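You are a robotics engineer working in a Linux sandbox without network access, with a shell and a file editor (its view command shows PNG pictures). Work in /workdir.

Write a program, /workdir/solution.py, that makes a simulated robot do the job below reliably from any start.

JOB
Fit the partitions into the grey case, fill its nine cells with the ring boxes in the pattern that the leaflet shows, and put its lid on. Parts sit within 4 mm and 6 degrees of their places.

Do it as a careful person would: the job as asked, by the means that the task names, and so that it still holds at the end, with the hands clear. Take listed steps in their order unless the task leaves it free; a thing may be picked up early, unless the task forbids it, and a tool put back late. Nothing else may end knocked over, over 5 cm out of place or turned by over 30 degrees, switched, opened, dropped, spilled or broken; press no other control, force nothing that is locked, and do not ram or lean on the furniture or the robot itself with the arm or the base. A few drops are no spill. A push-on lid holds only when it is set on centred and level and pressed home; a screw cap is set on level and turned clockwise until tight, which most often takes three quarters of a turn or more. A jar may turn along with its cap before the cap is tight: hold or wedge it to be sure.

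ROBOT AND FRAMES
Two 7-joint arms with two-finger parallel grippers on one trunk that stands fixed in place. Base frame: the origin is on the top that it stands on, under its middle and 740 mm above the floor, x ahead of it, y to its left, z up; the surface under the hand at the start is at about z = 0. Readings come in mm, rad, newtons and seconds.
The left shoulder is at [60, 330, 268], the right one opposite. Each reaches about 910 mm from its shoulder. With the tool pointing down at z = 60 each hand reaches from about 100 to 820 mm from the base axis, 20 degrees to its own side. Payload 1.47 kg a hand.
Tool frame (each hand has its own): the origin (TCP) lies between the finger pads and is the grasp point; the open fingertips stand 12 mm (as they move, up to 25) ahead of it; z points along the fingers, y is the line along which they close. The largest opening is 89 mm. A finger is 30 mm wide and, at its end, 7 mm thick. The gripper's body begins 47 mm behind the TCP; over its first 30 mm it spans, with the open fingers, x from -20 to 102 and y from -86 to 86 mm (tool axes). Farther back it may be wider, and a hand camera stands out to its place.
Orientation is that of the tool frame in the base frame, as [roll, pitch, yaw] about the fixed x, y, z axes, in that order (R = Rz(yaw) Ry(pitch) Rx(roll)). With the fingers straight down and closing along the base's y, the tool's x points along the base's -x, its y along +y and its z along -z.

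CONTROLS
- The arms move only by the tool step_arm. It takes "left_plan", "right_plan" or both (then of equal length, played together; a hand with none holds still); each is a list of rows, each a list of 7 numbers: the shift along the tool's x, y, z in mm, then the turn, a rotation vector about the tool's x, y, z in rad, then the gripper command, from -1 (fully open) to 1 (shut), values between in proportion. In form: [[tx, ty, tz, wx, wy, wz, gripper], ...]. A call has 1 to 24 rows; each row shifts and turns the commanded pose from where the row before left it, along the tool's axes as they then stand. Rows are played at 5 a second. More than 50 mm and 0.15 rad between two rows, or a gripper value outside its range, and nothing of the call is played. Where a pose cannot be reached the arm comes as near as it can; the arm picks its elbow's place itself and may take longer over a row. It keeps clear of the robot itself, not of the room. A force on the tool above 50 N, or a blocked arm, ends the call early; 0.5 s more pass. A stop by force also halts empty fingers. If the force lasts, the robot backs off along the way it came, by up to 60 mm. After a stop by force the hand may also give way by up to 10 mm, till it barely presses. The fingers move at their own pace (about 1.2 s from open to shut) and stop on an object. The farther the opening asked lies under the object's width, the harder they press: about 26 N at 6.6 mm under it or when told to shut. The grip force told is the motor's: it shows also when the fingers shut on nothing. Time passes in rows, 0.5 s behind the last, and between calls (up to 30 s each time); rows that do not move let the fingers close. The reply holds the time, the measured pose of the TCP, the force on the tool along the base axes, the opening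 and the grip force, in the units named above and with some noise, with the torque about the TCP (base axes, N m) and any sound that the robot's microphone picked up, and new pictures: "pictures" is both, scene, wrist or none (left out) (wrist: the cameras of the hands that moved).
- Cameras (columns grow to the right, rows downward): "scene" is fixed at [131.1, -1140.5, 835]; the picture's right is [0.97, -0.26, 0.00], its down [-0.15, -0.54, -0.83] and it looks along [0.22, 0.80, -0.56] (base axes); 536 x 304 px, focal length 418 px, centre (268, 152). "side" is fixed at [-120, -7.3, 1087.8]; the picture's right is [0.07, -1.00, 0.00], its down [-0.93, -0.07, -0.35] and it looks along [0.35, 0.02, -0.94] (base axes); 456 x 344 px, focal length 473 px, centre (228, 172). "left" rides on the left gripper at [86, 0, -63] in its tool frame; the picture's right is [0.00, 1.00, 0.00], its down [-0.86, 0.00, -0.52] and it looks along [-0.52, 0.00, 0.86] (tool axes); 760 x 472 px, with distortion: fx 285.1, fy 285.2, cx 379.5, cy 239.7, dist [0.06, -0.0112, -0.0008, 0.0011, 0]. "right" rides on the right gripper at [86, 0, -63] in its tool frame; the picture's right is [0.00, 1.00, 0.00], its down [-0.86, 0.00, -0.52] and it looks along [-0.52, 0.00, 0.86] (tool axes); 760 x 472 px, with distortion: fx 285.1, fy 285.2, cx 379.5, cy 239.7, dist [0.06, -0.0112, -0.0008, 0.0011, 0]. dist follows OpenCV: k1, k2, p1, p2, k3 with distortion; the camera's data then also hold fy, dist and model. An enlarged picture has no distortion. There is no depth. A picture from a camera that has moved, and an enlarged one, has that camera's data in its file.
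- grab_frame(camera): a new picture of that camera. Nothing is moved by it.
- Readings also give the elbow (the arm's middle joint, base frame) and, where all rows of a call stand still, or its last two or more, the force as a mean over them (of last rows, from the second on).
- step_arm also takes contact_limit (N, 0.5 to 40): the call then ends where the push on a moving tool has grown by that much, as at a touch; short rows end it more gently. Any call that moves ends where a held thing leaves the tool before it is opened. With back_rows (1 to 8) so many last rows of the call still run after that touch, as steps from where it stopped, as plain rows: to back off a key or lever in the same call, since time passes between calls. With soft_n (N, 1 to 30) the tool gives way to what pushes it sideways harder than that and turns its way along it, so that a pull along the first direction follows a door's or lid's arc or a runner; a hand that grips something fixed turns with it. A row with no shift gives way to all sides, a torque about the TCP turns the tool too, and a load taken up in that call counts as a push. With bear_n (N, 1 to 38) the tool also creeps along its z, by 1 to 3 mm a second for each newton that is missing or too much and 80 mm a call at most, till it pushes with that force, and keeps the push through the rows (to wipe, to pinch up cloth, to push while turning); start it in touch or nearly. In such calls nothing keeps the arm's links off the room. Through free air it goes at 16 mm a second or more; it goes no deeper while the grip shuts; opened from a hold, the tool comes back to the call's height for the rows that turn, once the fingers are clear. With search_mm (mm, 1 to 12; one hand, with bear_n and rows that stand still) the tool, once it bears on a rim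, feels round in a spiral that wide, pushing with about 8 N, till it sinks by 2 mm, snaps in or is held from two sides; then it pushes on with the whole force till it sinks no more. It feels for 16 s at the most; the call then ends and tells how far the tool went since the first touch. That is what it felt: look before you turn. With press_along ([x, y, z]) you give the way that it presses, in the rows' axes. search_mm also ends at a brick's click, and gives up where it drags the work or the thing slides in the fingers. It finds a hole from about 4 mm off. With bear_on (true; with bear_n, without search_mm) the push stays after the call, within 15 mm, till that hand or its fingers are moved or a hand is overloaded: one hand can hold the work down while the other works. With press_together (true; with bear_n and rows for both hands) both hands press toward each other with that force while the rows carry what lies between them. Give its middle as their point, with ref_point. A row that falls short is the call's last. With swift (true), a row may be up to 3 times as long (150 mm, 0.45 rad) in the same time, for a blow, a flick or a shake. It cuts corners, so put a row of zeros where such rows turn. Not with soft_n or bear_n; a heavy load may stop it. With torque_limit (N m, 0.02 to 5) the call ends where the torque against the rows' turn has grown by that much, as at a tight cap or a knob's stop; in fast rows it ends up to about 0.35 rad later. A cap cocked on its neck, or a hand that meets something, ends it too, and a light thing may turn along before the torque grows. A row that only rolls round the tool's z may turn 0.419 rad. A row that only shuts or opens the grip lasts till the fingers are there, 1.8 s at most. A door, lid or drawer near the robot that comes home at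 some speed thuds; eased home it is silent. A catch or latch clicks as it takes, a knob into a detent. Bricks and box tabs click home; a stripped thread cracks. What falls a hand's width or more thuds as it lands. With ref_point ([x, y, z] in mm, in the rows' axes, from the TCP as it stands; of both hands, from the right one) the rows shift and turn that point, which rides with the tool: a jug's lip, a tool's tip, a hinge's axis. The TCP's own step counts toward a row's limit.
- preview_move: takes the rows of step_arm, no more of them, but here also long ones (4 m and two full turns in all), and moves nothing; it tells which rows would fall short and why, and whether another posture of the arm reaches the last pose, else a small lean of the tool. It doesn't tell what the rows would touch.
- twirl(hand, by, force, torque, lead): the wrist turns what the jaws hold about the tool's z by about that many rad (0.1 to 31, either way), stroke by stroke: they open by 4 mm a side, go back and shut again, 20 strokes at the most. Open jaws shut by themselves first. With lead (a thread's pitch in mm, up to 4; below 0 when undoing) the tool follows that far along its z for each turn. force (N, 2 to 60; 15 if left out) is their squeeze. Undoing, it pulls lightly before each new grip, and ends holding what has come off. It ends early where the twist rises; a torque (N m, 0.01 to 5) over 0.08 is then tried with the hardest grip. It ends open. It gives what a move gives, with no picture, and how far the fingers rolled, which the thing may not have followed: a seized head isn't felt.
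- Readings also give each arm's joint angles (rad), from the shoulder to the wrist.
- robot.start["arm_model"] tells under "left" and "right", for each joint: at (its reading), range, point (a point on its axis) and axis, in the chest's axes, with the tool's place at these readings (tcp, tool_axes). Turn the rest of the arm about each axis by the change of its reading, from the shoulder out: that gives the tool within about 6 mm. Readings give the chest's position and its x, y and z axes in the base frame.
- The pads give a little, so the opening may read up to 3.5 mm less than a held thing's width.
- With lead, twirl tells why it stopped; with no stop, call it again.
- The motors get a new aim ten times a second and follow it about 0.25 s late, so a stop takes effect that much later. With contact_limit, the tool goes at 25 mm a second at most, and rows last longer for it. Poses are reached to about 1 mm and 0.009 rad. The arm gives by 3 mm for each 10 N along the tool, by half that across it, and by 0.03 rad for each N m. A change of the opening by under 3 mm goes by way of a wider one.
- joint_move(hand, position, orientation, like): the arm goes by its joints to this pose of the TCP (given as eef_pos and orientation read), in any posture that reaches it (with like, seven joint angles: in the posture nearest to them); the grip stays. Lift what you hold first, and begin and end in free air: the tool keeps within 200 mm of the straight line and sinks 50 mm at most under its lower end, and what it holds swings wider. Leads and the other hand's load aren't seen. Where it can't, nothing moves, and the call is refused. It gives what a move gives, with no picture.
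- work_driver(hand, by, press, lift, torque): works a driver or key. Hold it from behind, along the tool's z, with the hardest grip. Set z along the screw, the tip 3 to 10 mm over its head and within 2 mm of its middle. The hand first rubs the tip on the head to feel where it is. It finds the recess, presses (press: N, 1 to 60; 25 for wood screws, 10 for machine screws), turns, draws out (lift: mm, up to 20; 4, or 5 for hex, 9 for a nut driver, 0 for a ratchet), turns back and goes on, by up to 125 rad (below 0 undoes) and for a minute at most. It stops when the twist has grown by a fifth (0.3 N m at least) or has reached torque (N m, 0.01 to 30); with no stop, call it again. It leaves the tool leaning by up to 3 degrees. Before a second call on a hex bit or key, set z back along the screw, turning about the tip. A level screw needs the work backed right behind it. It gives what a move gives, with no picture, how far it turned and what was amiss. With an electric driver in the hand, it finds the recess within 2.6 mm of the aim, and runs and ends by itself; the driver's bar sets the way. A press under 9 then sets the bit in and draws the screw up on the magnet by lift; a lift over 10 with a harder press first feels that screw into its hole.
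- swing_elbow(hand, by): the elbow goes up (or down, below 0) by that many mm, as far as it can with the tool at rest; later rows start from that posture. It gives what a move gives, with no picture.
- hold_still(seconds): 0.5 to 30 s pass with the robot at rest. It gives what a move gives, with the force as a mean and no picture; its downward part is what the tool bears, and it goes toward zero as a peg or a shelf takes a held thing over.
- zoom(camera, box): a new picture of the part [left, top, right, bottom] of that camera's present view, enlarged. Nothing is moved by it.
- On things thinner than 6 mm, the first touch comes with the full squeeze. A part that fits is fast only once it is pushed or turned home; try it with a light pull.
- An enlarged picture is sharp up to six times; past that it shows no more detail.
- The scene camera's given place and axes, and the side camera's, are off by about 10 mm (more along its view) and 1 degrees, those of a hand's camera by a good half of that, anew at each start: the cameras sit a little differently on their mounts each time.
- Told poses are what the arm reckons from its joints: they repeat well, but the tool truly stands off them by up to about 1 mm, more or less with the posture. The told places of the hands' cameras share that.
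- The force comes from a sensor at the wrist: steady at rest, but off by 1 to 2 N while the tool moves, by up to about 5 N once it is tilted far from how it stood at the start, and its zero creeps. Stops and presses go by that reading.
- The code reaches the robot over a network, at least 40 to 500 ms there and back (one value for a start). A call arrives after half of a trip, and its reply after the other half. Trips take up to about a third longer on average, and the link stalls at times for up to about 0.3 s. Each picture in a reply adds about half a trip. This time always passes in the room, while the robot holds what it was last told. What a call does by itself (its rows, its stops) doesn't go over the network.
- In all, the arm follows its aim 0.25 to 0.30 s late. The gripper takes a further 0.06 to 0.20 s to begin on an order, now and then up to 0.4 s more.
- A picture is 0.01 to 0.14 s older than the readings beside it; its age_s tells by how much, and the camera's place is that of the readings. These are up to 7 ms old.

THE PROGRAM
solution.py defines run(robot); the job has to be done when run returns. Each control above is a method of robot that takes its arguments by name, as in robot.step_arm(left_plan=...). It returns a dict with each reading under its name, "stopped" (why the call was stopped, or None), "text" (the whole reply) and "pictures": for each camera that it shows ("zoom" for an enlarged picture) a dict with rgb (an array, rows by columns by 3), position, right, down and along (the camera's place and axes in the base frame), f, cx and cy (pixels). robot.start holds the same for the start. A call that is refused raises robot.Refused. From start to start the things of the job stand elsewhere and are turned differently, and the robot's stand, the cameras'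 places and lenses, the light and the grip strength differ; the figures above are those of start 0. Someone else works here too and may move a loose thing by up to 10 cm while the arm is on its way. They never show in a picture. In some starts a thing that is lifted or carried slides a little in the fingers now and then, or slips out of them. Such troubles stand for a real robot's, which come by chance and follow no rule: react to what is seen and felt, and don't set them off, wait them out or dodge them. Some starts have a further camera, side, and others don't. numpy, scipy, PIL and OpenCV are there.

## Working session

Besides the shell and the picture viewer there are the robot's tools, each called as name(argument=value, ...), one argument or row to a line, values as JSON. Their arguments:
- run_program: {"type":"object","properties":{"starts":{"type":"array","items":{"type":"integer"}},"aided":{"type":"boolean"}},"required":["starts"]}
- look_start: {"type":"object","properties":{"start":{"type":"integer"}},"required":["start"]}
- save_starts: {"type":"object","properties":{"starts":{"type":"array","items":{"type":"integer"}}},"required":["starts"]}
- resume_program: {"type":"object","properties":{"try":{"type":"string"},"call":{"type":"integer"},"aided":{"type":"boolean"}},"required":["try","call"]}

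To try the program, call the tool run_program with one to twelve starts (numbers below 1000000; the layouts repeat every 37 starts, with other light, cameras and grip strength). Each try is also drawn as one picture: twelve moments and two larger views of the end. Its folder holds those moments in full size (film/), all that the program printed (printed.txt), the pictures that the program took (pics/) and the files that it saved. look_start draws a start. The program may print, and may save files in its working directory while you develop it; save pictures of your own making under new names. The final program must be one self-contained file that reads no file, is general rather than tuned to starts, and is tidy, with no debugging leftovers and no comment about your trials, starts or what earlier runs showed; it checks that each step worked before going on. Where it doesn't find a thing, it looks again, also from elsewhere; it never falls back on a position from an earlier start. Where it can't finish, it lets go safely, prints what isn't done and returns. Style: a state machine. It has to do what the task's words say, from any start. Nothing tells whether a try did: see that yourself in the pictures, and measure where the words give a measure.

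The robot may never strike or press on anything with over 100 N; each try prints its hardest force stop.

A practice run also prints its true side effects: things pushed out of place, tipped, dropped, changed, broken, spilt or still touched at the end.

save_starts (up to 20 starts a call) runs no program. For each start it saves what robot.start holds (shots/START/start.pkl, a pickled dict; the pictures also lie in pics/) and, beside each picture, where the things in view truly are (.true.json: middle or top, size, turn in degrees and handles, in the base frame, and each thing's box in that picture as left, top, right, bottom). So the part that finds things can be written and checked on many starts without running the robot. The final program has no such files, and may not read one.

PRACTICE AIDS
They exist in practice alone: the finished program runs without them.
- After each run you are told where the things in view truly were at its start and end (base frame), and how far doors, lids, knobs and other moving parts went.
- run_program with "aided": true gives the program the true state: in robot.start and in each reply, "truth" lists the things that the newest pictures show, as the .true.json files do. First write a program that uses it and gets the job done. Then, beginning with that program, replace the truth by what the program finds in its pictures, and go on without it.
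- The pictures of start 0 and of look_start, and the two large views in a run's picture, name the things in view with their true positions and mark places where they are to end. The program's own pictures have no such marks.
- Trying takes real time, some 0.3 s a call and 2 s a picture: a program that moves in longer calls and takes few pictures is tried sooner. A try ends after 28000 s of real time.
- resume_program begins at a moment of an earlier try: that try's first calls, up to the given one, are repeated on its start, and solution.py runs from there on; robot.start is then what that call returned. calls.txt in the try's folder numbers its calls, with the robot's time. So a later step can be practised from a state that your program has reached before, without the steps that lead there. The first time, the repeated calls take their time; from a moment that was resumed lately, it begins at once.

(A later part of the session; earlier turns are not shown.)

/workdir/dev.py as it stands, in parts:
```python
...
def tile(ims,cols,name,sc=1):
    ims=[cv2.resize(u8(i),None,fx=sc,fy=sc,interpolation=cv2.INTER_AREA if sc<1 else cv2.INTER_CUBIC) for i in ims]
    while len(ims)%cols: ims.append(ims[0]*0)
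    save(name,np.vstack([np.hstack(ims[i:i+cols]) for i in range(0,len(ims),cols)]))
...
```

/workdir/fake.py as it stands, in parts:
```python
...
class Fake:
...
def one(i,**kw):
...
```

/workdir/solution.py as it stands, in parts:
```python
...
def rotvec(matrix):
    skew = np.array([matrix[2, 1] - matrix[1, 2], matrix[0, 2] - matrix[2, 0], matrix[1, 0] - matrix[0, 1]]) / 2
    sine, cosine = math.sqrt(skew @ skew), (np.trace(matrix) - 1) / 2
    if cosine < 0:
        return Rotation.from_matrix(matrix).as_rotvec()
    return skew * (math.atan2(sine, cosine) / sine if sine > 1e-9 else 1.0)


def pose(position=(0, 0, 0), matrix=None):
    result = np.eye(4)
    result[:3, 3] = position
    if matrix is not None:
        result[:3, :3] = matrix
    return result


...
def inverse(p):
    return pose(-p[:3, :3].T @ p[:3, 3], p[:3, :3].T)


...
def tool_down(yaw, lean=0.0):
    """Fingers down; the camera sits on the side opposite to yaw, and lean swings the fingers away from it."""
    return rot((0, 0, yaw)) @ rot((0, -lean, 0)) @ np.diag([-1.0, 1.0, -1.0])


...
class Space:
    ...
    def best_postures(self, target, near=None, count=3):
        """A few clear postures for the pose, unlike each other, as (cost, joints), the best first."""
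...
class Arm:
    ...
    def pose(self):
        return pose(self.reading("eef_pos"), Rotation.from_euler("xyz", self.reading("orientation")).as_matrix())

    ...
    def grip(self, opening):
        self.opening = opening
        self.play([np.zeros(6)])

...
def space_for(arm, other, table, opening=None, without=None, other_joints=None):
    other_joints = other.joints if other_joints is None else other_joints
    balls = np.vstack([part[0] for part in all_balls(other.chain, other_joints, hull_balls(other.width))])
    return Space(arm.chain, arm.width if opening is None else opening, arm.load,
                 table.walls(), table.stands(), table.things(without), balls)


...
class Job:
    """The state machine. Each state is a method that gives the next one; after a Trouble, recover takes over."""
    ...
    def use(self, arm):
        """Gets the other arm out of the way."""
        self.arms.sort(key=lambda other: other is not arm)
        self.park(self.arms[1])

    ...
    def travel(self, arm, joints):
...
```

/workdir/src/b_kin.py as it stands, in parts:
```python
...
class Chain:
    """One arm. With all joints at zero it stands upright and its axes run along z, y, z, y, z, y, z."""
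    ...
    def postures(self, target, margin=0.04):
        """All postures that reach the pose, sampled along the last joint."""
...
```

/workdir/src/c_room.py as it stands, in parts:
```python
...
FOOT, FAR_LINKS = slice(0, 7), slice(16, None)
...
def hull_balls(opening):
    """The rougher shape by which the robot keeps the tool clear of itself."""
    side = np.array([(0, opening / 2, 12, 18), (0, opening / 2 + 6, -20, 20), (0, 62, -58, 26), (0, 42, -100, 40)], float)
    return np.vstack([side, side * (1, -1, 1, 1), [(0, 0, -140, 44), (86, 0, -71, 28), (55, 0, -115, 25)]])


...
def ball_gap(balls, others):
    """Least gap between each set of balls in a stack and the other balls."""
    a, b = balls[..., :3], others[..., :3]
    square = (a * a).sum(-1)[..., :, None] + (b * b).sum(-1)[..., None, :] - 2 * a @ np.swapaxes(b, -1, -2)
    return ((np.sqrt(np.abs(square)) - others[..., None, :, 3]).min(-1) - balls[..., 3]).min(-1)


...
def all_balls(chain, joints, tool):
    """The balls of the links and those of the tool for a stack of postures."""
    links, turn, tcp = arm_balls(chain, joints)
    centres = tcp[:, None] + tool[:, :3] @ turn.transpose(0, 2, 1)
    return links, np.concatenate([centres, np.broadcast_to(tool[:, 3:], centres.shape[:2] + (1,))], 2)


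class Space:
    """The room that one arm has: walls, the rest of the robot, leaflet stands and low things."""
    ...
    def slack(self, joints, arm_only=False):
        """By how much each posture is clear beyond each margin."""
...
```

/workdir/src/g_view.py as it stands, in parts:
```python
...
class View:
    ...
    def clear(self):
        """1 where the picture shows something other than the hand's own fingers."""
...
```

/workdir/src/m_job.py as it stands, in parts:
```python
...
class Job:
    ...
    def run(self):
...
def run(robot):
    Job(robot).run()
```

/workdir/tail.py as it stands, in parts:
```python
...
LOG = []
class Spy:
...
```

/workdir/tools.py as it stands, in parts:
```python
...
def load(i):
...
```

```bash
cd /workdir; (timeout 575 python fake.py "range(14,26)" > tmp/f1.txt & timeout 575 python fake.py "range(26,37)" > tmp/f2.txt; wait); cat tmp/f1.txt tmp/f2.txt | cut -c1-400; grep -h -- "->" tmp/fake*.txt | awk '{for(i=1;i<=NF;i++) if($i=="cost" && $(i+1)>4.5) print}' | cut -c1-200
```

```text
14 seated 14 t 331 pics 67 real 39 [] ['The case is packed and its lid is on.']
15 seated 14 t 322 pics 65 real 40 [] ['The case is packed and its lid is on.']
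26 seated 14 t 327 pics 65 real 36 [] ['The case is packed and its lid is on.']
27 seated 14 t 324 pics 65 real 40 [] ['The case is packed and its lid is on.']
28 seated 14 t 322 pics 65 real 40 [] ['The case is packed and its lid is on.']
29 seated 14 t 335 pics 65 real 42 [] ['The case is packed and its lid is on.']
30 seated 14 t 341 pics 65 real 42 [] ['The case is packed and its lid is on.']
31 seated 14 t 317 pics 65 real 42 [] ['The case is packed and its lid is on.']
32 seated 14 t 327 pics 65 real 44 [] ['The case is packed and its lid is on.']
33 seated 14 t 336 pics 65 real 44 [] ['The case is packed and its lid is on.']
34 seated 14 t 329 pics 65 real 43 [] ['The case is packed and its lid is on.']
35 seated 14 t 317 pics 65 real 45 [] ['The case is packed and its lid is on.']
36 seated 14 t 314 pics 65 real 43 [] ['The case is packed and its lid is on.']
    -> green ring box at (-56, 0) in the case: right cost 6.0 from [206.1 306.8  20. ] yaw 88.0 tilt 0.0 grasp [ 0.   0.  35.9] w 54.0 open 62.0 tilt 0
    -> blue ring box at (-56, -68) in the case: left cost 5.5 from [170.2 253.9  20. ] yaw 47.2 tilt 0.0 grasp [-0.  -7.1 31.9] w 54.0 open 70.0 tilt 26
    -> blue ring box at (-56, -68) in the case: left cost 4.6 from [140.4 448.1  20. ] yaw 10.1 tilt 0.0 grasp [ 7.9 -0.  33.6] w 40.0 open 56.0 tilt 26
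    -> long partition at (28, 0) in the case: left cost 4.6 from [ 212.8 -315.1   17. ] yaw -90.0 tilt 0.0 grasp [-30.    0.   23.7] w 3 open 14.0 tilt 0
    -> long partition at (-28, 0) in the case: left cost 7.6 from [ 178.9 -315.2   17. ] yaw -90.0 tilt 0.0 grasp [-57.9   0.   26.6] w 3 open 14.0 tilt 14
    -> cream ring box at (0, -68) in the case: right cost 5.0 from [ 95.1 230.8  20. ] yaw 95.0 tilt 0.0 grasp [-4.4  0.  32.4] w 40.0 open 56.0 tilt 14
    -> blue ring box at (-56, -68) in the case: right cost 7.3 from [171.  319.1  20. ] yaw 69.2 tilt 0.0 grasp [-0.  -3.9 38.9] w 54.0 open 62.0 tilt 14
    -> cream ring box at (0, -68) in the case: left cost 6.4 from [133.1 464.   20. ] yaw 158.0 tilt 0.0 grasp [-7.9  0.  33.6] w 40.0 open 56.0 tilt 26
    -> green ring box at (-56, 0) in the case: right cost 5.0 from [120.2 204.3  20. ] yaw 39.0 tilt 0.0 grasp [ 0.   0.  35.9] w 54.0 open 62.0 tilt 0
    -> blue ring box at (-56, -68) in the case: left cost 5.2 from [109.4 462.3  20. ] yaw 104.2 tilt 0.0 grasp [ 7.9 -0.  33.6] w 40.0 open 56.0 tilt 26
```

```bash
cd /workdir; cat > t1.py <<'EOF'
from fake import *
import signal
def h(*a): raise Exception('timeout')
signal.signal(signal.SIGALRM,h); signal.alarm(60)
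one(16)
EOF
(python t1.py | cut -c1-300 & timeout 500 python fake.py "range(17,26)" > tmp/f2.txt; wait); cat tmp/f2.txt | cut -c1-400; tail -60 tmp/fake16.txt | cut -c1-200
```

```text
16 seated 1 t 119 pics 39 real 60 ['CRASH'] ['Traceback (most recent call last):', 'Exception: timeout']
17 seated 14 t 319 pics 66 real 47 [] ['The case is packed and its lid is on.']
18 seated 14 t 323 pics 65 real 43 [] ['The case is packed and its lid is on.']
19 seated 14 t 331 pics 65 real 39 [] ['The case is packed and its lid is on.']
20 seated 14 t 326 pics 66 real 40 [] ['The case is packed and its lid is on.']
21 seated 13 t 428 pics 81 real 52 [] ['reach: the fingers did not get down to the lid', 'reach: the fingers did not get down to the lid', 'reach: the fingers did not get down to the lid', 'reach: the fingers did not get down to the lid', 'reach: the fingers did not get down to the lid', 'reach: the fingers did not get down to the lid', 'reach: the fingers did not get down to the lid', 'reach: the
22 seated 14 t 348 pics 67 real 37 [] ['reach: the long partition is no longer between the fingers', 'The case is packed and its lid is on.']
23 seated 14 t 337 pics 66 real 36 ['out of reach'] ['reach: the fingers did not get down to the green ring box', 'The case is packed and its lid is on.']
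24 seated 14 t 333 pics 66 real 40 [] ['The case is packed and its lid is on.']
25 seated 14 t 323 pics 65 real 34 [] ['The case is packed and its lid is on.']
    measure long partition: [ 178.9 -365.    17. ] yaw -90.0 tilt 0.0 err [-0.1  0.   0. ] yaw -0.0
    saw 0, known 15
[111s #86] choose
    -> long partition at (-28, 0) in the case: right cost 6.9 from [ 178.9 -365.    17. ] yaw -90.0 tilt 0.0 grasp [20.7 -0.  25.8] w 3 open 14.0 tilt 36
[111s #86] approach
    pic 36 call 88 tool [ 178.9 -385.7  117.8]
    measure long partition: [ 179.  -345.1   17. ] yaw -90.1 tilt 0.0 err [ 0.  19.9  0. ] yaw -0.1
    saw 0, known 15
[114s #88] choose
    -> long partition at (-28, 0) in the case: right cost 8.6 from [ 179.  -345.1   17. ] yaw -90.1 tilt 0.0 grasp [35.2 -0.  27.8] w 3 open 14.0 tilt 36
[114s #88] approach
    pic 37 call 90 tool [ 179.  -380.4  119.8]
    measure long partition: [ 178.9 -328.9   17. ] yaw -90.0 tilt 0.0 err [-0.1 36.1  0. ] yaw 0.0
    saw 0, known 15
[116s #90] choose
    -> long partition at (-28, 0) in the case: right cost 9.2 from [ 178.9 -328.9   17. ] yaw -90.0 tilt 0.0 grasp [-55.5   0.   27.8] w 3 open 14.0 tilt 36
[116s #90] approach
    pic 38 call 92 tool [ 178.9 -273.4  119.8]
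Traceback (most recent call last):
  File "/workdir/fake.py", line 160, in one
    try: job.run()
         ~~~~~~~^^
  File "/workdir/src/m_job.py", line 29, in run
    state = state()
  File "/workdir/tail.py", line 102, in state
    return plain(self)
  File "/workdir/src/m_job.py", line 280, in approach
    place = self.measure(view, part)
  File "/workdir/tail.py", line 59, in measure
    place = super().measure(view, part, *a)
  File "/workdir/src/m_job.py", line 125, in measure
    place = fit_partition(view, part.kind, part.pose, (4, 3, 0, 0, 0, 0.02))
  File "/workdir/src/k_flat.py", line 26, in fit_partition
    fit = Fit([view], model, place @ pose((end - np.sign(eye) * half[0], 0, 0)), loose, (5, 3))
  File "/workdir/src/h_fit.py", line 72, in __init__
    self.search(reach)
    ~~~~~~~~~~~^^^^^^^
  File "/workdir/src/h_fit.py", line 76, in search
    self.found = [(view, edge, *edge.find(view, self.pose, reach, self.blocks))
                                ~~~~~~~~~^^^^^^^^^^^^^^^^^^^^^^^^^^^^^^^^^^^^^
  File "/workdir/src/h_fit.py", line 29, in find
    pixels, ahead, beside = view.pixels(points + np.array([(0, 0, 0), self.along, self.out])[:, None] @ place[:3, :3].T)
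                            ~~~~~~~~~~~^^^^^^^^^^^^^^^^^^^^^^^^^^^^^^^^^^^^^^^^^^^^^^^^^^^^^^^^^^^^^^^^^^^^^^^^^^^^^^^^^
  File "/workdir/src/g_view.py", line 64, in pixels
    local = apply(inverse(self.camera if camera is None else camera), points)
                          ^^^^^^^^^^^
  File "/workdir/src/g_view.py", line 56, in camera
    return self.told @ nudge(self.arm.mount_error)
                       ~~~~~^^^^^^^^^^^^^^^^^^^^^^
  File "/workdir/src/a_geom.py", line 44, in nudge
    return pose(six[:3], rot(six[3:6]))
                         ~~~^^^^^^^^^^
  File "/workdir/src/a_geom.py", line 19, in rot
    return cv2.Rodrigues(np.asarray(vector, float).reshape(3, 1))[0]
           ~~~~~~~~~~~~~^^^^^^^^^^^^^^^^^^^^^^^^^^^^^^^^^^^^^^^^^
  File "/workdir/t1.py", line 3, in h
    def h(*a): raise Exception('timeout')
               ^^^^^^^^^^^^^^^^^^^^^^^^^^
Exception: timeout
```

```bash
cd /workdir; grep -n -B2 -A12 -m2 "long partition at (-28" tmp/fake16.txt | cut -c1-200; grep -- "-> " tmp/fake16.txt | cut -c1-200;  grep -A14 -m2 -- "-> lid" tmp/fake21.txt | cut -c1-200; grep -B12 "no longer" tmp/fake22.txt | cut -c1-200;  grep -B12 "did not get" tmp/fake23.txt | cut -c1-200
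```

```text
85-    in_place True: [0.4 0.1 0.7] yaw 0.2 tilt 0.2
86-[60s #37] choose
87:    -> long partition at (-28, 0) in the case: right cost 7.0 from [ 178.5 -364.5   17. ] yaw -90.1 tilt 0.0 grasp [20.7 -0.  25.8] w 3 open 14.0 tilt 36
88-[60s #37] approach
89-    pic 12 call 40 tool [ 178.5 -385.3  117.8]
90-    measure long partition: [ 179.  -344.5   17. ] yaw -90.1 tilt 0.0 err [-0.  20.5  0. ] yaw -0.1
91-    saw 0, known 15
92-[64s #40] choose
93:    -> long partition at (-28, 0) in the case: right cost 8.6 from [ 179.  -344.5   17. ] yaw -90.1 tilt 0.0 grasp [35.2 -0.  27.8] w 3 open 14.0 tilt 36
94-[64s #40] approach
95-    pic 13 call 42 tool [ 179.  -379.8  119.8]
96-    measure long partition: [ 179.  -328.7   17. ] yaw -90.1 tilt 0.0 err [ 0.  36.3  0. ] yaw -0.1
97-    saw 0, known 15
98-[65s #42] choose
99-    -> long partition at (-28, 0) in the case: right cost 9.1 from [ 179.  -328.7   17. ] yaw -90.1 tilt 0.0 grasp [-55.5   0.   27.8] w 3 open 14.0 tilt 36
100-[65s #42] approach
101-    pic 14 call 44 tool [ 179.  -273.2  119.8]
102-    measure long partition: [ 178.9 -363.9   17. ] yaw -90.0 tilt 0.0 err [-0.1  1.1  0. ] yaw -0.0
103-    saw 0, known 15
104-[69s #44] choose
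105-    -> long partition at (-28, 0) in the case: right cost 7.0 from [ 178.9 -363.9   17. ] yaw -90.0 tilt 0.0 grasp [20.7 -0.  25.8] w 3 open 14.0 tilt 36
    -> long partition at (28, 0) in the case: right cost 6.2 from [ 212.5 -364.8   17. ] yaw -90.1 tilt 0.0 grasp [12.  -0.  21.7] w 3 open 14.0 tilt 0
    -> long partition at (-28, 0) in the case: right cost 7.0 from [ 178.5 -364.5   17. ] yaw -90.1 tilt 0.0 grasp [20.7 -0.  25.8] w 3 open 14.0 tilt 36
    -> long partition at (-28, 0) in the case: right cost 8.6 from [ 179.  -344.5   17. ] yaw -90.1 tilt 0.0 grasp [35.2 -0.  27.8] w 3 open 14.0 tilt 36
    -> long partition at (-28, 0) in the case: right cost 9.1 from [ 179.  -328.7   17. ] yaw -90.1 tilt 0.0 grasp [-55.5   0.   27.8] w 3 open 14.0 tilt 36
    -> long partition at (-28, 0) in the case: right cost 7.0 from [ 178.9 -363.9   17. ] yaw -90.0 tilt 0.0 grasp [20.7 -0.  25.8] w 3 open 14.0 tilt 36
    -> long partition at (-28, 0) in the case: right cost 8.7 from [ 179. -344.   17.] yaw -90.1 tilt 0.0 grasp [57.6 -0.  27.7] w 3 open 14.0 tilt 26
    -> long partition at (-28, 0) in the case: right cost 7.0 from [ 179.1 -363.9   17. ] yaw -90.1 tilt 0.0 grasp [20.7 -0.  25.8] w 3 open 14.0 tilt 36
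    -> long partition at (-28, 0) in the case: right cost 8.7 from [ 179.  -343.8   17. ] yaw -90.0 tilt 0.0 grasp [57.6 -0.  27.7] w 3 open 14.0 tilt 26
    -> long partition at (-28, 0) in the case: right cost 7.0 from [ 179.  -364.1   17. ] yaw -90.1 tilt 0.0 grasp [20.7 -0.  25.8] w 3 open 14.0 tilt 36
    -> long partition at (-28, 0) in the case: right cost 8.7 from [ 179. -344.   17.] yaw -90.0 tilt 0.0 grasp [57.6 -0.  27.7] w 3 open 14.0 tilt 26
    -> long partition at (-28, 0) in the case: right cost 6.9 from [ 179.  -364.4   17. ] yaw -90.1 tilt 0.0 grasp [20.7 -0.  25.8] w 3 open 14.0 tilt 36
    -> long partition at (-28, 0) in the case: right cost 8.6 from [ 178.9 -344.3   17. ] yaw -90.0 tilt 0.0 grasp [35.2 -0.  27.8] w 3 open 14.0 tilt 36
    -> long partition at (-28, 0) in the case: right cost 9.1 from [ 179.  -328.7   17. ] yaw -90.1 tilt 0.0 grasp [-55.5   0.   27.8] w 3 open 14.0 tilt 36
    -> long partition at (-28, 0) in the case: right cost 7.0 from [ 178.9 -363.8   17. ] yaw -90.0 tilt 0.0 grasp [20.7 -0.  25.8] w 3 open 14.0 tilt 36
    -> long partition at (-28, 0) in the case: right cost 8.7 from [ 179.  -343.9   17. ] yaw -90.1 tilt 0.0 grasp [57.6 -0.  27.7] w 3 open 14.0 tilt 26
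    -> long partition at (-28, 0) in the case: right cost 7.0 from [ 179.  -363.6   17. ] yaw -90.1 tilt 0.0 grasp [20.7 -0.  25.8] w 3 open 14.0 tilt 36
    -> long partition at (-28, 0) in the case: right cost 8.7 from [ 179.  -343.5   17. ] yaw -90.0 tilt 0.0 grasp [57.6 -0.  27.7] w 3 open 14.0 tilt 26
    -> long partition at (-28, 0) in the case: right cost 6.9 from [ 179.  -365.3   17. ] yaw -90.1 tilt 0.0 grasp [20.7 -0.  25.8] w 3 open 14.0 tilt 36
    -> long partition at (-28, 0) in the case: right cost 8.5 from [ 179.  -345.2   17. ] yaw -90.0 tilt 0.0 grasp [35.2 -0.  27.8] w 3 open 14.0 tilt 36
    -> long partition at (-28, 0) in the case: right cost 9.1 from [ 179.1 -328.8   17. ] yaw -90.1 tilt 0.0 grasp [-55.5   0.   27.8] w 3 open 14.0 tilt 36
    -> long partition at (-28, 0) in the case: right cost 7.1 from [ 178.9 -363.4   17. ] yaw -90.0 tilt 0.0 grasp [20.7 -0.  25.8] w 3 open 14.0 tilt 36
    -> long partition at (-28, 0) in the case: right cost 8.7 from [ 179.  -343.6   17. ] yaw -90.1 tilt 0.0 grasp [57.6 -0.  27.7] w 3 open 14.0 tilt 26
    -> long partition at (-28, 0) in the case: right cost 6.9 from [ 179.  -365.4   17. ] yaw -90.1 tilt 0.0 grasp [20.7 -0.  25.8] w 3 open 14.0 tilt 36
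    -> long partition at (-28, 0) in the case: right cost 8.5 from [ 179.  -345.2   17. ] yaw -90.0 tilt 0.0 grasp [35.2 -0.  27.8] w 3 open 14.0 tilt 36
    -> long partition at (-28, 0) in the case: right cost 9.2 from [ 179. -330.   17.] yaw -90.1 tilt 0.0 grasp [-55.5   0.   27.8] w 3 open 14.0 tilt 36
    -> long partition at (-28, 0) in the case: right cost 6.9 from [ 178.9 -365.    17. ] yaw -90.0 tilt 0.0 grasp [20.7 -0.  25.8] w 3 open 14.0 tilt 36
    -> long partition at (-28, 0) in the case: right cost 8.6 from [ 179.  -345.1   17. ] yaw -90.1 tilt 0.0 grasp [35.2 -0.  27.8] w 3 open 14.0 tilt 36
    -> long partition at (-28, 0) in the case: right cost 9.2 from [ 178.9 -328.9   17. ] yaw -90.0 tilt 0.0 grasp [-55.5   0.   27.8] w 3 open 14.0 tilt 36
    -> lid at (0, 0) in the case: right cost 1.2 from [ 521.5 -308.1   14. ] yaw 156.8 tilt 0.0 grasp [ 0.   0.  41.5] w 22.0 open 40.0 tilt 0
[309s #216] inspect
    pic 61 call 218 tool [314.8 -22.9 170.6]
    case ok True moved [ 0.2 -0.4] 0.03 err [-0.1 -0.2] 0.17
    measure blue ring box: [370.6  58.9  23. ] yaw -89.8 tilt 0.0 err [-0.3  0.1  0. ] yaw 0.2
    in_place True: [1.  0.1 0. ] yaw 0.1 tilt 0.0
    measure green ring box: [370.9 -10.5  23. ] yaw 90.3 tilt 0.0 err [-0.2  0.1  0. ] yaw 0.2
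    in_place True: [-0.4 -0.   0. ] yaw 0.1 tilt 0.0
    measure red ring box: [371.  -76.8  23. ] yaw 90.2 tilt 0.0 err [0.  0.2 0. ] yaw 0.1
    in_place True: [1.2 0.1 0. ] yaw 0.0 tilt 0.0
    measure cream ring box: [314.7  56.6  23. ] yaw 90.3 tilt 0.0 err [-0.4 -0.1  0. ] yaw 0.2
    in_place True: [-1.1  0.   0. ] yaw 0.2 tilt 0.0
    measure yellow ring box: [314.9  -9.7  23. ] yaw 90.3 tilt 0.0 err [-0.2 -0.1  0. ] yaw 0.1
    in_place True: [ 0.5 -0.   0. ] yaw 0.1 tilt 0.0
    measure cream ring box: [315.  -76.9  23. ] yaw 90.2 tilt 0.0 err [0.1 0.  0. ] yaw 0.2
--
    -> lid at (0, 0) in the case: right cost 1.1 from [ 521.1 -310.6   14. ] yaw 158.2 tilt 0.0 grasp [ 0.   0.  41.5] w 22.0 open 40.0 tilt 0
[321s #226] inspect
    pic 63 call 230 tool [305.7 -19.6 170.6]
    case ok True moved [-0.   0.3] 0.01 err [-0.1  0.1] 0.18
    measure blue ring box: [370.6  59.1  23. ] yaw -89.7 tilt 0.0 err [-0.4  0.2  0. ] yaw 0.2
    in_place True: [0.8 0.1 0. ] yaw 0.1 tilt 0.0
    measure green ring box: [370.9 -10.4  23. ] yaw 90.3 tilt 0.0 err [-0.2  0.2  0. ] yaw 0.2
    in_place True: [-0.6 -0.   0. ] yaw 0.2 tilt 0.0
    measure red ring box: [371.  -76.8  23. ] yaw 90.3 tilt 0.0 err [0.  0.2 0. ] yaw 0.2
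    in_place True: [0.9 0.1 0. ] yaw 0.1 tilt 0.0
    measure cream ring box: [314.6  56.8  23. ] yaw 90.3 tilt 0.0 err [-0.4  0.   0. ] yaw 0.2
    in_place True: [-1.3  0.   0. ] yaw 0.2 tilt 0.0
    measure yellow ring box: [314.9  -9.6  23. ] yaw 90.3 tilt 0.0 err [-0.2  0.   0. ] yaw 0.2
    in_place True: [ 0.3 -0.   0. ] yaw 0.1 tilt 0.0
    measure cream ring box: [315.  -76.8  23. ] yaw 90.2 tilt 0.0 err [0.  0.1 0. ] yaw 0.2
      lid [ 556.8 -370.8   14. ] err [-0.2  0.2  0. ] yaw -0.0
    case [365. -60.   0.] yaw 0.0 tilt 0.0 leaflet [520.8  20.4   0. ] yaw 0.0 tilt 0.0 reach [738.5 532.4] [('left', True, array([ 0.2, -0.2,  2.7,  0.1, -0.2,  0.1])), ('right', True, array([ 3.6,  
    cpu 17.3
[30s #19] choose
    -> long partition at (28, 0) in the case: left cost 1.8 from [ 263.2 -315.    17. ] yaw -89.9 tilt 0.0 grasp [12.  -0.  21.7] w 3 open 14.0 tilt 0
[30s #19] approach
    pic 8 call 22 tool [ 263.2 -327.   113.6]
    measure long partition: [ 263.  -314.9   17. ] yaw -89.9 tilt 0.0 err [-0.   0.1  0. ] yaw 0.1
    saw 0, known 16
[35s #22] reach
    pic 9 call 24 tool [ 262.9 -327.    38.6]
    measure long partition: None NONE
reach: the long partition is no longer between the fingers
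    pic 51 call 179 tool [312.2 108.2 113.2]
    case ok True moved [-0. -0.] 0.02 err [-0.1  0.1] -0.07
    measure red ring box: [308.2 108.2  23. ] yaw 90.0 tilt 0.0 err [-0.  0.  0.] yaw -0.0
    in_place True: [0.  0.8 0. ] yaw 0.1 tilt 0.0
[252s #179] choose
    -> green ring box at (-56, 0) in the case: left cost 2.0 from [459.9 345.8  20. ] yaw 175.0 tilt 0.0 grasp [ 0.   0.  29.5] w 40.0 open 56.0 tilt 0
[252s #179] approach
    pic 52 call 183 tool [459.8 345.8 124.5]
    measure green ring box: [460. 346.  20.] yaw 175.0 tilt 0.0 err [-0. -0.  0.] yaw -0.0
    saw 2, known 16
[258s #183] reach
    !! out of reach
reach: the fingers did not get down to the green ring box
```

```bash
cd /workdir; grep -B8 -m2 "did not get" tmp/fake21.txt | cut -c1-200; cat > t1.py <<'EOF'
from fake import *
from dev import tile
ims=[]
class Stop(BaseException): pass
for i,want in ((16,(12,13,14)),(22,(8,9,10))):
    f=Fake(i); LOG.clear(); spy=Spy(f)
    class J(DevJob):
        def look(s):
            v=super().look()
            if len(LOG)-1 in want: ims.append(v.rgb*1.2)
            if len(LOG)-1==want[-1]: raise Stop
            return v
    with contextlib.redirect_stdout(io.StringIO()):
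        try: J(spy).run()
        except Stop: pass
tile(ims,3,'a.png',0.8)
EOF
python t1.py
```

```text
    measure blue ring box: [259.1 -78.9  23. ] yaw 90.3 tilt 0.0 err [ 0.1 -0.1  0. ] yaw 0.2
    in_place True: [-0.5 -0.   0. ] yaw 0.2 tilt 0.0
[311s #218] approach
    pic 62 call 224 tool [ 521.5 -308.2  130.5]
    measure lid: [ 521.1 -310.6   14. ] yaw 158.2 tilt 0.0 err [ 6.1 15.4  0. ] yaw 0.2
    saw 0, known 16
[317s #224] reach
    #225 stopped step_arm: contact pos [ 521.1 -310.6   65.5] F [0. 0. 0.] w 40.0
reach: the fingers did not get down to the lid
--
    measure blue ring box: [259.1 -78.8  23. ] yaw 90.3 tilt 0.0 err [ 0.1 -0.   0. ] yaw 0.2
    in_place True: [-0.8 -0.   0. ] yaw 0.1 tilt 0.0
[325s #230] approach
    pic 64 call 233 tool [ 521.1 -310.6  130.5]
    measure lid: [ 521.  -310.6   14. ] yaw 158.2 tilt 0.0 err [ 6.  15.4  0. ] yaw 0.2
    saw 0, known 16
[328s #233] reach
    #234 stopped step_arm: contact pos [ 521.  -310.6   65.5] F [0. 0. 0.] w 40.0
reach: the fingers did not get down to the lid
```

View /workdir/tmp/a.png

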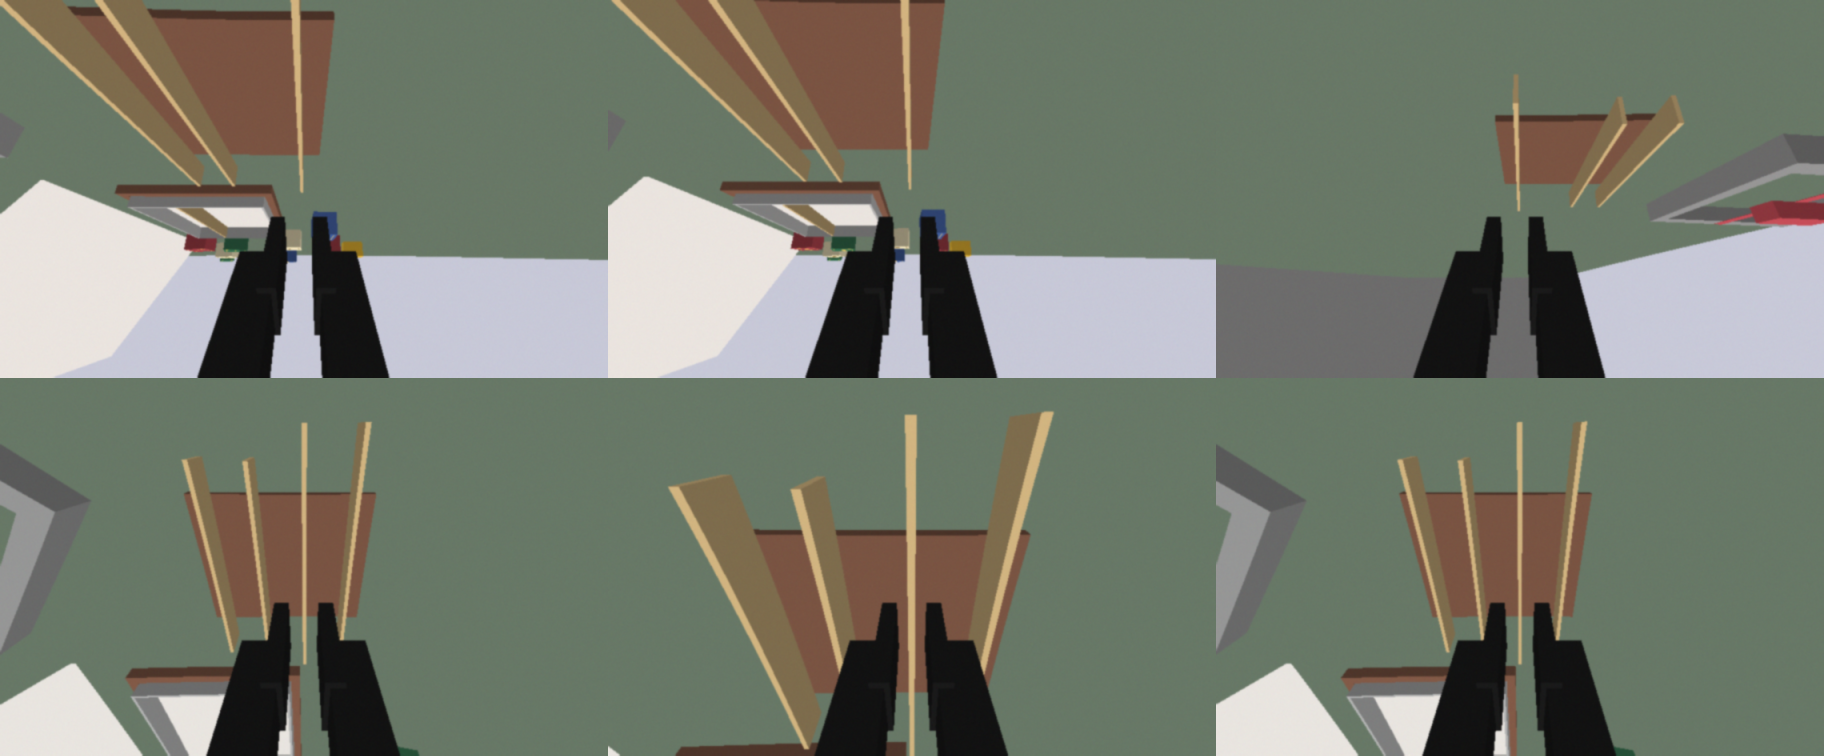

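```bash
cd /workdir; cat > e8.py <<'EOF'


def run(robot):
    import pickle
    job = Job(robot)
    R, L = job.arms
    job.table.reach = np.array([690., 480.])
    out = []
    rng = np.random.default_rng(0)
    for arm, other, xs, ys in ((R, L, (110, 260), (-480, -200)), (L, R, (110, 260), (-420, -180))):
        job.use(arm)
        space = space_for(arm, other, job.table)
        job.travel(arm, space.best_postures(pose((330, -200 if arm is R else -50, 330), tool_down(0)))[0][1])
        arm.grip(14)
        for k in range(170):
            T = pose((rng.uniform(*xs), rng.uniform(*ys), rng.choice([40, 115])), tool_down(rng.choice([0, 90, 180, 270]) * math.pi / 180, rng.choice([0, 0, -0.25, 0.25, -0.45, 0.45])))
            d = inverse(arm.pose) @ T
            try:
                r = robot.preview_move(**{arm.name + "_plan": [[*map(float, d[:3, 3]), *map(float, rotvec(d[:3, :3])), 0.68]]})
                text = r["text"]
            except robot.Refused as e:
                text = "REFUSED " + str(e)
            out.append(dict(arm=arm.name, T=T, text=text, other=other.joints, ow=other.width))
            if k < 4:
                print(T[:3, 3], text[:600])
    pickle.dump(out, open("probe.pkl", "wb"))
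EOF
cat src/[a-m]_*.py e8.py > solution.py
```

```text
(no output)
```

run_program(
  starts=[16],
  aided=true,
)

```text
start 16: the program ran to its end; ended at 72 s after 346 calls; force stops 0; side effects: none; picture: runs/013_start16/film.png
truly, at the start (base frame, mm): long partition middle [179.0, -365.0, 17.0], turned -90.0 degrees; short partition middle [247.0, -365.0, 17.0], turned -90.0 degrees; long partition middle [213.0, -365.0, 17.0], turned -90.0 degrees; short partition middle [281.0, -365.0, 17.0], turned -90.0 degrees; red ring box middle [118.0, 99.0, 20.0], turned -8.0 degrees; green ring box middle [437.0, 303.0, 20.0], turned 65.0 degrees; blue ring box middle [238.0, 343.0, 20.0], turned -35.0 degrees; cream ring box middle [212.0, 47.0, 20.0], turned 4.0 degrees; yellow ring box middle [39.0, 195.0, 20.0], turned 1.0 degrees; cream ring box middle [406.0, 207.0, 20.0], turned 15.0 degrees; blue ring box middle [142.0, -84.0, 20.0], turned 87.0 degrees; green ring box middle [345.0, 80.0, 20.0], turned -13.0 degrees; red ring box middle [425.0, 64.0, 20.0], turned 14.0 degrees; window lid middle [496.0, -436.0, 24.0], turned 173.0 degrees; case leaflet middle [580.0, -26.0, 133.0], turned -90.0 degrees; trade case middle [315.0, -110.0, 13.0], turned -90.0 degrees
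truly, at the end (base frame, mm): long partition middle [179.0, -365.0, 17.0], turned -90.0 degrees; short partition middle [247.0, -365.0, 17.0], turned -90.0 degrees; long partition middle [213.0, -365.0, 17.0], turned -90.0 degrees; short partition middle [281.0, -365.0, 17.0], turned -90.0 degrees; red ring box middle [118.0, 99.0, 20.0], turned -8.0 degrees; green ring box middle [437.0, 303.0, 20.0], turned 65.0 degrees; blue ring box middle [238.0, 343.0, 20.0], turned -35.0 degrees; cream ring box middle [212.0, 47.0, 20.0], turned 4.0 degrees; yellow ring box middle [39.0, 195.0, 20.0], turned 1.0 degrees; cream ring box middle [406.0, 207.0, 20.0], turned 15.0 degrees; blue ring box middle [142.0, -84.0, 20.0], turned 87.0 degrees; green ring box middle [345.0, 80.0, 20.0], turned -13.0 degrees; red ring box middle [425.0, 64.0, 20.0], turned 14.0 degrees; window lid middle [496.0, -436.0, 24.0], turned 173.0 degrees; trade case middle [315.0, -110.0, 13.0], turned -90.0 degrees; case leaflet middle [580.0, -26.0, 133.0], turned -90.0 degrees
[ 205.5442531  -404.45972015   40.        ] right hand would fall short: row 1 (row 1: the arm would meet the robot's body; short by 70.0 mm and 0.0 rad; another posture of the arm reaches the last pose)
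[ 231.99053588 -224.42843836   40.        ] every row is in reach
[ 219.42448415 -327.78500239  115.        ] every row is in reach
[ 110.41077503 -239.92680256  115.        ] right hand would fall short: row 1 (row 1: the arm would meet the robot's body; short by 44.0 mm and 0.454 rad; no clear posture reaches the last pose from here; it does with the tool turned by [-0.524, 0.0, 0.0] rad about the base axes)
[ 182.76907635 -249.91145726   40.        ] every row is in reach
[ 149.85621031 -418.51756109  115.        ] left hand would fall short: row 1 (row 1: the arm would meet the other arm; short by 64.0 mm and 0.209 rad; no clear posture reaches the last pose from here; it does with the tool turned by [0.0, 0.227, -0.122] rad about the base axes)
[ 211.49066949 -262.34365202  115.        ] left hand would fall short: row 1 (row 1: joint 7 at its end (1 is at the shoulder); short by 131.0 mm and 1.274 rad; another posture of the arm reaches the last pose)
[ 127.29184296 -259.39110663  115.        ] left hand would fall short: row 1 (row 1: the arm would meet the other arm; short by 28.0 mm and 0.122 rad; no clear posture reaches the last pose from here; it does with the tool turned by [-0.192, 0.192, 0.0] rad about the base axes)
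```

```bash
cd /workdir; cat > t1.py <<'EOF'
from dev import *
P=pickle.load(open('runs/013_start16/probe.pkl','rb')); s,_=load(16)
ch={h:Chain(s['arm_model'][h],s['chest position']) for h in('left','right')}
rows=[]
for r in P:
    h=r['arm']; o='left' if h=='right' else 'right'
    balls=np.vstack([p[0] for p in all_balls(ch[o],r['other'],hull_balls(r['ow']))])
    sp=Space(ch[h],14,np.zeros((0,4)),[],[],[],balls)
    q=ch[h].postures(r['T'])
    ok='every row' in r['text'] or 'another posture of the arm reaches' in r['text']
    if len(q):
        sl=sp.slack(q,True); k=sl.min(1).argmax()
        links,tool=all_balls(ch[h],q[k],sp.tool[:sp.rough]); 
        g=[ball_gap(links[:,FAR_LINKS],links[:,FOOT])[0],ball_gap(tool,links[:,FOOT])[0],ball_gap(tool,links[:,7:18])[0],ball_gap(links[:,6:],balls)[0],ball_gap(tool,balls)[0]]
        rows.append((h,sl[k].min(),ok,'every' in r['text'],sl[k][1:4],np.array(g),r['T'][:3,3],r['text'][40:90]))
    else: rows.append((h,-999,ok,0,0,0,r['T'][:3,3],''))
for h in('right','left'):
    print(h)
    for r in sorted([r for r in rows if r[0]==h],key=lambda r:r[1]):
        if r[1]>-48 and (r[1]<-4 or not r[2]) or r[1]<=-48 and r[2]: print(f'{r[1]:.0f}',r[2],r[3],np.round(r[4]),np.round(r[5]),np.round(r[6]))
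EOF
python t1.py
```

```text
right
-48 False False [ 67. 196. -48.] [ -7. -22. 112. 451. 511.] [ 207. -309.   40.]
-47 False False [138. 153. -47.] [ 38. -21.  33. 334. 567.] [ 188. -361.  115.]
-45 False False [138. 197. -45.] [-15. -19.  82. 473. 490.] [ 129. -292.  115.]
-44 False False [138.  28. -44.] [ 10. -18.  40. 337. 436.] [ 110. -240.  115.]
-42 False False [138. 239. -42.] [ 21. -16.  88. 530. 518.] [ 179. -338.  115.]
-42 False False [131. 162. -42.] [-16.   5.  92. 491. 506.] [ 213. -298.  115.]
-35 False False [131.  39. -35.] [  8.  -9.  82. 288. 608.] [ 158. -427.  115.]
-35 False False [-11. 204. -35.] [ 60.  -9.  12. 497. 593.] [ 130. -392.  115.]
-35 False False [114.  77. -35.] [ 31.  -9.  44. 262. 527.] [ 185. -361.  115.]
-35 False False [ 56. 235. -35.] [ -8.  -9. 105. 550. 624.] [ 149. -436.   40.]
-34 False False [138. 156. -34.] [ 29.  -8.  34. 345. 608.] [ 177. -366.  115.]
-33 False False [ 56. 254. -33.] [ 37.  -7.  95. 518. 579.] [ 111. -390.   40.]
-32 False False [ 56. 192. -32.] [ -6.  18. 119. 478. 589.] [ 245. -384.   40.]
-31 False False [ 56. 193. -31.] [ 53.  -5.  48. 456. 561.] [ 174. -343.   40.]
-31 False False [ 56. 290. -31.] [  6.  -5.  96. 583. 631.] [ 120. -384.   40.]
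-30 False False [ 67. 121. -30.] [ 28.  -4. 102. 361. 428.] [ 130. -278.   40.]
-29 False False [ 56. 209. -29.] [ 16.  -3. 108. 471. 567.] [ 170. -423.   40.]
-26 False False [ 67. 202. -26.] [  1.   0. 112. 505. 606.] [ 128. -459.   40.]
-24 False False [ 67. 160. -24.] [ 49.   2. 101. 437. 449.] [ 135. -254.   40.]
-24 False False [ 56. 183. -24.] [  2.  20. 112. 475. 619.] [ 197. -425.   40.]
-24 True False [131. 164. -24.] [101.   2.  64. 400. 544.] [ 185. -332.  115.]
-22 True True [138. 142. -22.] [ 45.   4.  41. 314. 531.] [ 198. -347.  115.]
-22 True False [ 86.  53. -22.] [ 33.   4.  34. 361. 401.] [ 123. -205.  115.]
-22 False False [138. 119. -22.] [ 24.   4.  72. 383. 419.] [ 111. -264.  115.]
-21 False False [138. 161. -21.] [ 16.   5.  68. 365. 605.] [ 139. -447.  115.]
-20 False False [131. 128. -20.] [ 48.   6.  78. 328. 427.] [ 127. -276.  115.]
-20 False False [138.  98. -20.] [ 72.   6.  51. 307. 537.] [ 225. -320.  115.]
-19 True False [138. 188. -19.] [ 16.   7.  52. 448. 615.] [ 169. -415.  115.]
-18 False False [ 56. 193. -18.] [ 63.   8.  92. 476. 548.] [ 198. -325.   40.]
-17 True False [131. 189. -17.] [ 37.   9.  87. 498. 654.] [ 139. -461.  115.]
-17 False False [131. 110. -17.] [ 56.   9.  39. 298. 521.] [ 139. -318.  115.]
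-14 False False [ 56. 118. -14.] [ 70.  12.  99. 376. 465.] [ 193. -314.   40.]
-12 True True [138.  14. -12.] [ 46.  14.  32. 254. 452.] [ 186. -269.  115.]
-12 True False [ 67. 252. -12.] [ 50.  14. 104. 547. 548.] [ 202. -286.   40.]
-11 True True [ 56. 193. -11.] [ 73.  15.  55. 461. 576.] [ 191. -356.   40.]
-11 True True [107. 180. -11.] [ 68.  15.  42. 442. 633.] [ 114. -434.  115.]
-10 True False [ 67. 193. -10.] [ 30.  16. 106. 475. 633.] [ 181. -419.   40.]
-10 True False [ 67. 235. -10.] [ 40.  16. 108. 525. 615.] [ 194. -399.   40.]
-10 True False [131.  77. -10.] [ 16.  29.  75. 392. 455.] [ 212. -246.  115.]
-9 True True [ 56. 150.  -9.] [118.  17.  47. 332. 537.] [ 197. -330.   40.]
-8 False False [131. 184.  -8.] [ 18.  20.  70. 459. 628.] [ 197. -426.  115.]
-7 True True [138. 192.  -7.] [ 55.  19.  87. 506. 464.] [ 199. -278.  115.]
-6 True False [ 72. 208.  -6.] [ 70.  20. 103. 504. 606.] [ 206. -404.   40.]
-5 True False [138. 148.  -5.] [ 56.  21.  80. 411. 632.] [ 199. -385.  115.]
-2 False False [ 67. 117.  -2.] [ 56.  24.  61. 319. 517.] [ 164. -318.   40.]
2 False False [138.  65.   2.] [ 42.  28.  43. 279. 495.] [ 151. -291.  115.]
left
-47 False False [ 13.  82. -47.] [407. 598. 111.  -2. -21.] [ 150. -419.  115.]
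-46 False False [ 53. 167. -46.] [368. 479. 100.  -8. -20.] [ 204. -301.   40.]
-44 False False [ 72.  30. -44.] [373. 518. 127. -18. -16.] [ 135. -329.   40.]
-42 False False [131.  79. -42.] [436. 598. 116. -16.  36.] [ 237. -387.  115.]
-41 False False [ 72.  51. -41.] [363. 458. 129.  13. -15.] [ 156. -285.   40.]
-40 False False [ 57. -31. -40.] [401. 561.  86.  -7. -14.] [ 146. -414.  115.]
-39 False False [ -3.  74. -39.] [417. 527.  96.  86. -13.] [ 165. -329.   40.]
-39 False False [ 15. 112. -39.] [349. 391.  81.   4. -13.] [ 127. -259.  115.]
-38 False False [ 84.  -4. -38.] [423. 465.  30. -10. -12.] [ 167. -249.  115.]
-38 False False [ 67.  50. -38.] [308. 448. 131.  32. -12.] [ 153. -295.   40.]
-37 False False [ 30.  40. -37.] [420. 572.  96.  -2. -11.] [ 207. -372.   40.]
-37 False False [113. -33. -37.] [398. 554. 102.   2. -11.] [ 170. -391.  115.]
-37 False False [ 69. 185. -37.] [364. 439.  96.  36. -11.] [ 178. -276.  115.]
-36 False False [ 23. 142. -36.] [322. 407.  92.  -4. -10.] [ 146. -244.   40.]
-33 False False [138.  61. -33.] [331. 433. 129.  19.  -7.] [ 122. -235.  115.]
-32 False False [ 67.  20. -32.] [398. 470. 114.  -1.  -6.] [ 174. -270.   40.]
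-31 False False [ 72.  -1. -31.] [393. 503. 121.   3.  -5.] [ 188. -325.   40.]
-30 False False [ 56. 172. -30.] [345. 524. 128.  52.  -4.] [ 184. -334.   40.]
-27 True True [138. 162. -27.] [379. 520. 127.  34.  -1.] [ 180. -287.  115.]
-25 False False [138.  65. -25.] [391. 421.  81.   7.   1.] [ 121. -218.  115.]
-23 True True [138. 125. -23.] [385. 435. 120.  15.   3.] [ 160. -237.  115.]
-23 False False [ 67. -17. -23.] [365. 422. 120.   3.   5.] [ 147. -226.   40.]
-22 False False [ 88.  75. -22.] [432. 569.  87.  62.   4.] [ 216. -365.  115.]
-20 True True [  7. 172. -20.] [345. 493. 112.  56.   6.] [ 202. -355.  115.]
-19 True True [ 96. 181. -19.] [388. 502. 116.  45.   7.] [ 199. -370.  115.]
-18 False False [ 72. 128. -18.] [349. 421. 127.  32.   8.] [ 131. -228.   40.]
-18 True True [131.  38. -18.] [225. 384. 130.  72.   8.] [ 139. -255.  115.]
-18 True True [ 52. 192. -18.] [327. 443. 108.  53.   8.] [ 182. -288.  115.]
-16 True False [ 39. 138. -16.] [358. 419.  89.  37.  10.] [ 130. -220.  115.]
-16 True True [ 62.  74. -16.] [419. 540.  82.  76.  10.] [ 229. -340.  115.]
-15 False False [ 72.  27. -15.] [428. 578.  90.  36.  11.] [ 222. -372.   40.]
-14 True False [  8. 143. -14.] [357. 422.  79.  38.  12.] [ 136. -222.  115.]
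-13 False False [ 56. 125. -13.] [296. 360. 109.  35.  13.] [ 121. -256.  115.]
-12 False False [138. 194. -12.] [382. 489. 127.  17.  14.] [ 162. -286.  115.]
-12 True True [ 56. 138. -12.] [325. 431.  88.  14.  14.] [ 154. -277.   40.]
-12 False False [131. 119. -12.] [318. 389.  79.  27.  14.] [ 122. -267.  115.]
-11 True True [ 43.  77. -11.] [400. 534.  82.  57.  15.] [ 210. -317.  115.]
-10 True True [ 23.  16. -10.] [426. 607.  88.  40.  16.] [ 204. -360.   40.]
-9 True True [ 71. 128.  -9.] [403. 533.  93.  59.  17.] [ 212. -323.  115.]
-9 True True [131.  41.  -9.] [370. 386. 104.  17.  19.] [ 163. -200.  115.]
-8 True True [31. 88. -8.] [396. 559. 100.  54.  18.] [ 208. -376.  115.]
-7 True True [ 72. 147.  -7.] [324. 425. 130.  39.  19.] [ 153. -236.   40.]
-7 True True [ 72. 149.  -7.] [340. 456. 127.  55.  19.] [ 149. -211.   40.]
-5 True True [138.  99.  -5.] [374. 501. 125.  78.  21.] [ 236. -299.  115.]
-4 True True [ 50. 186.  -4.] [335. 410.  86.  33.  22.] [ 210. -246.  115.]
2 False False [ 72. 141.   2.] [413. 540. 127.  28.  30.] [ 180. -342.   40.]
14 False False [62. 64. 14.] [430. 576. 105.  40.  47.] [ 193. -376.   40.]
```

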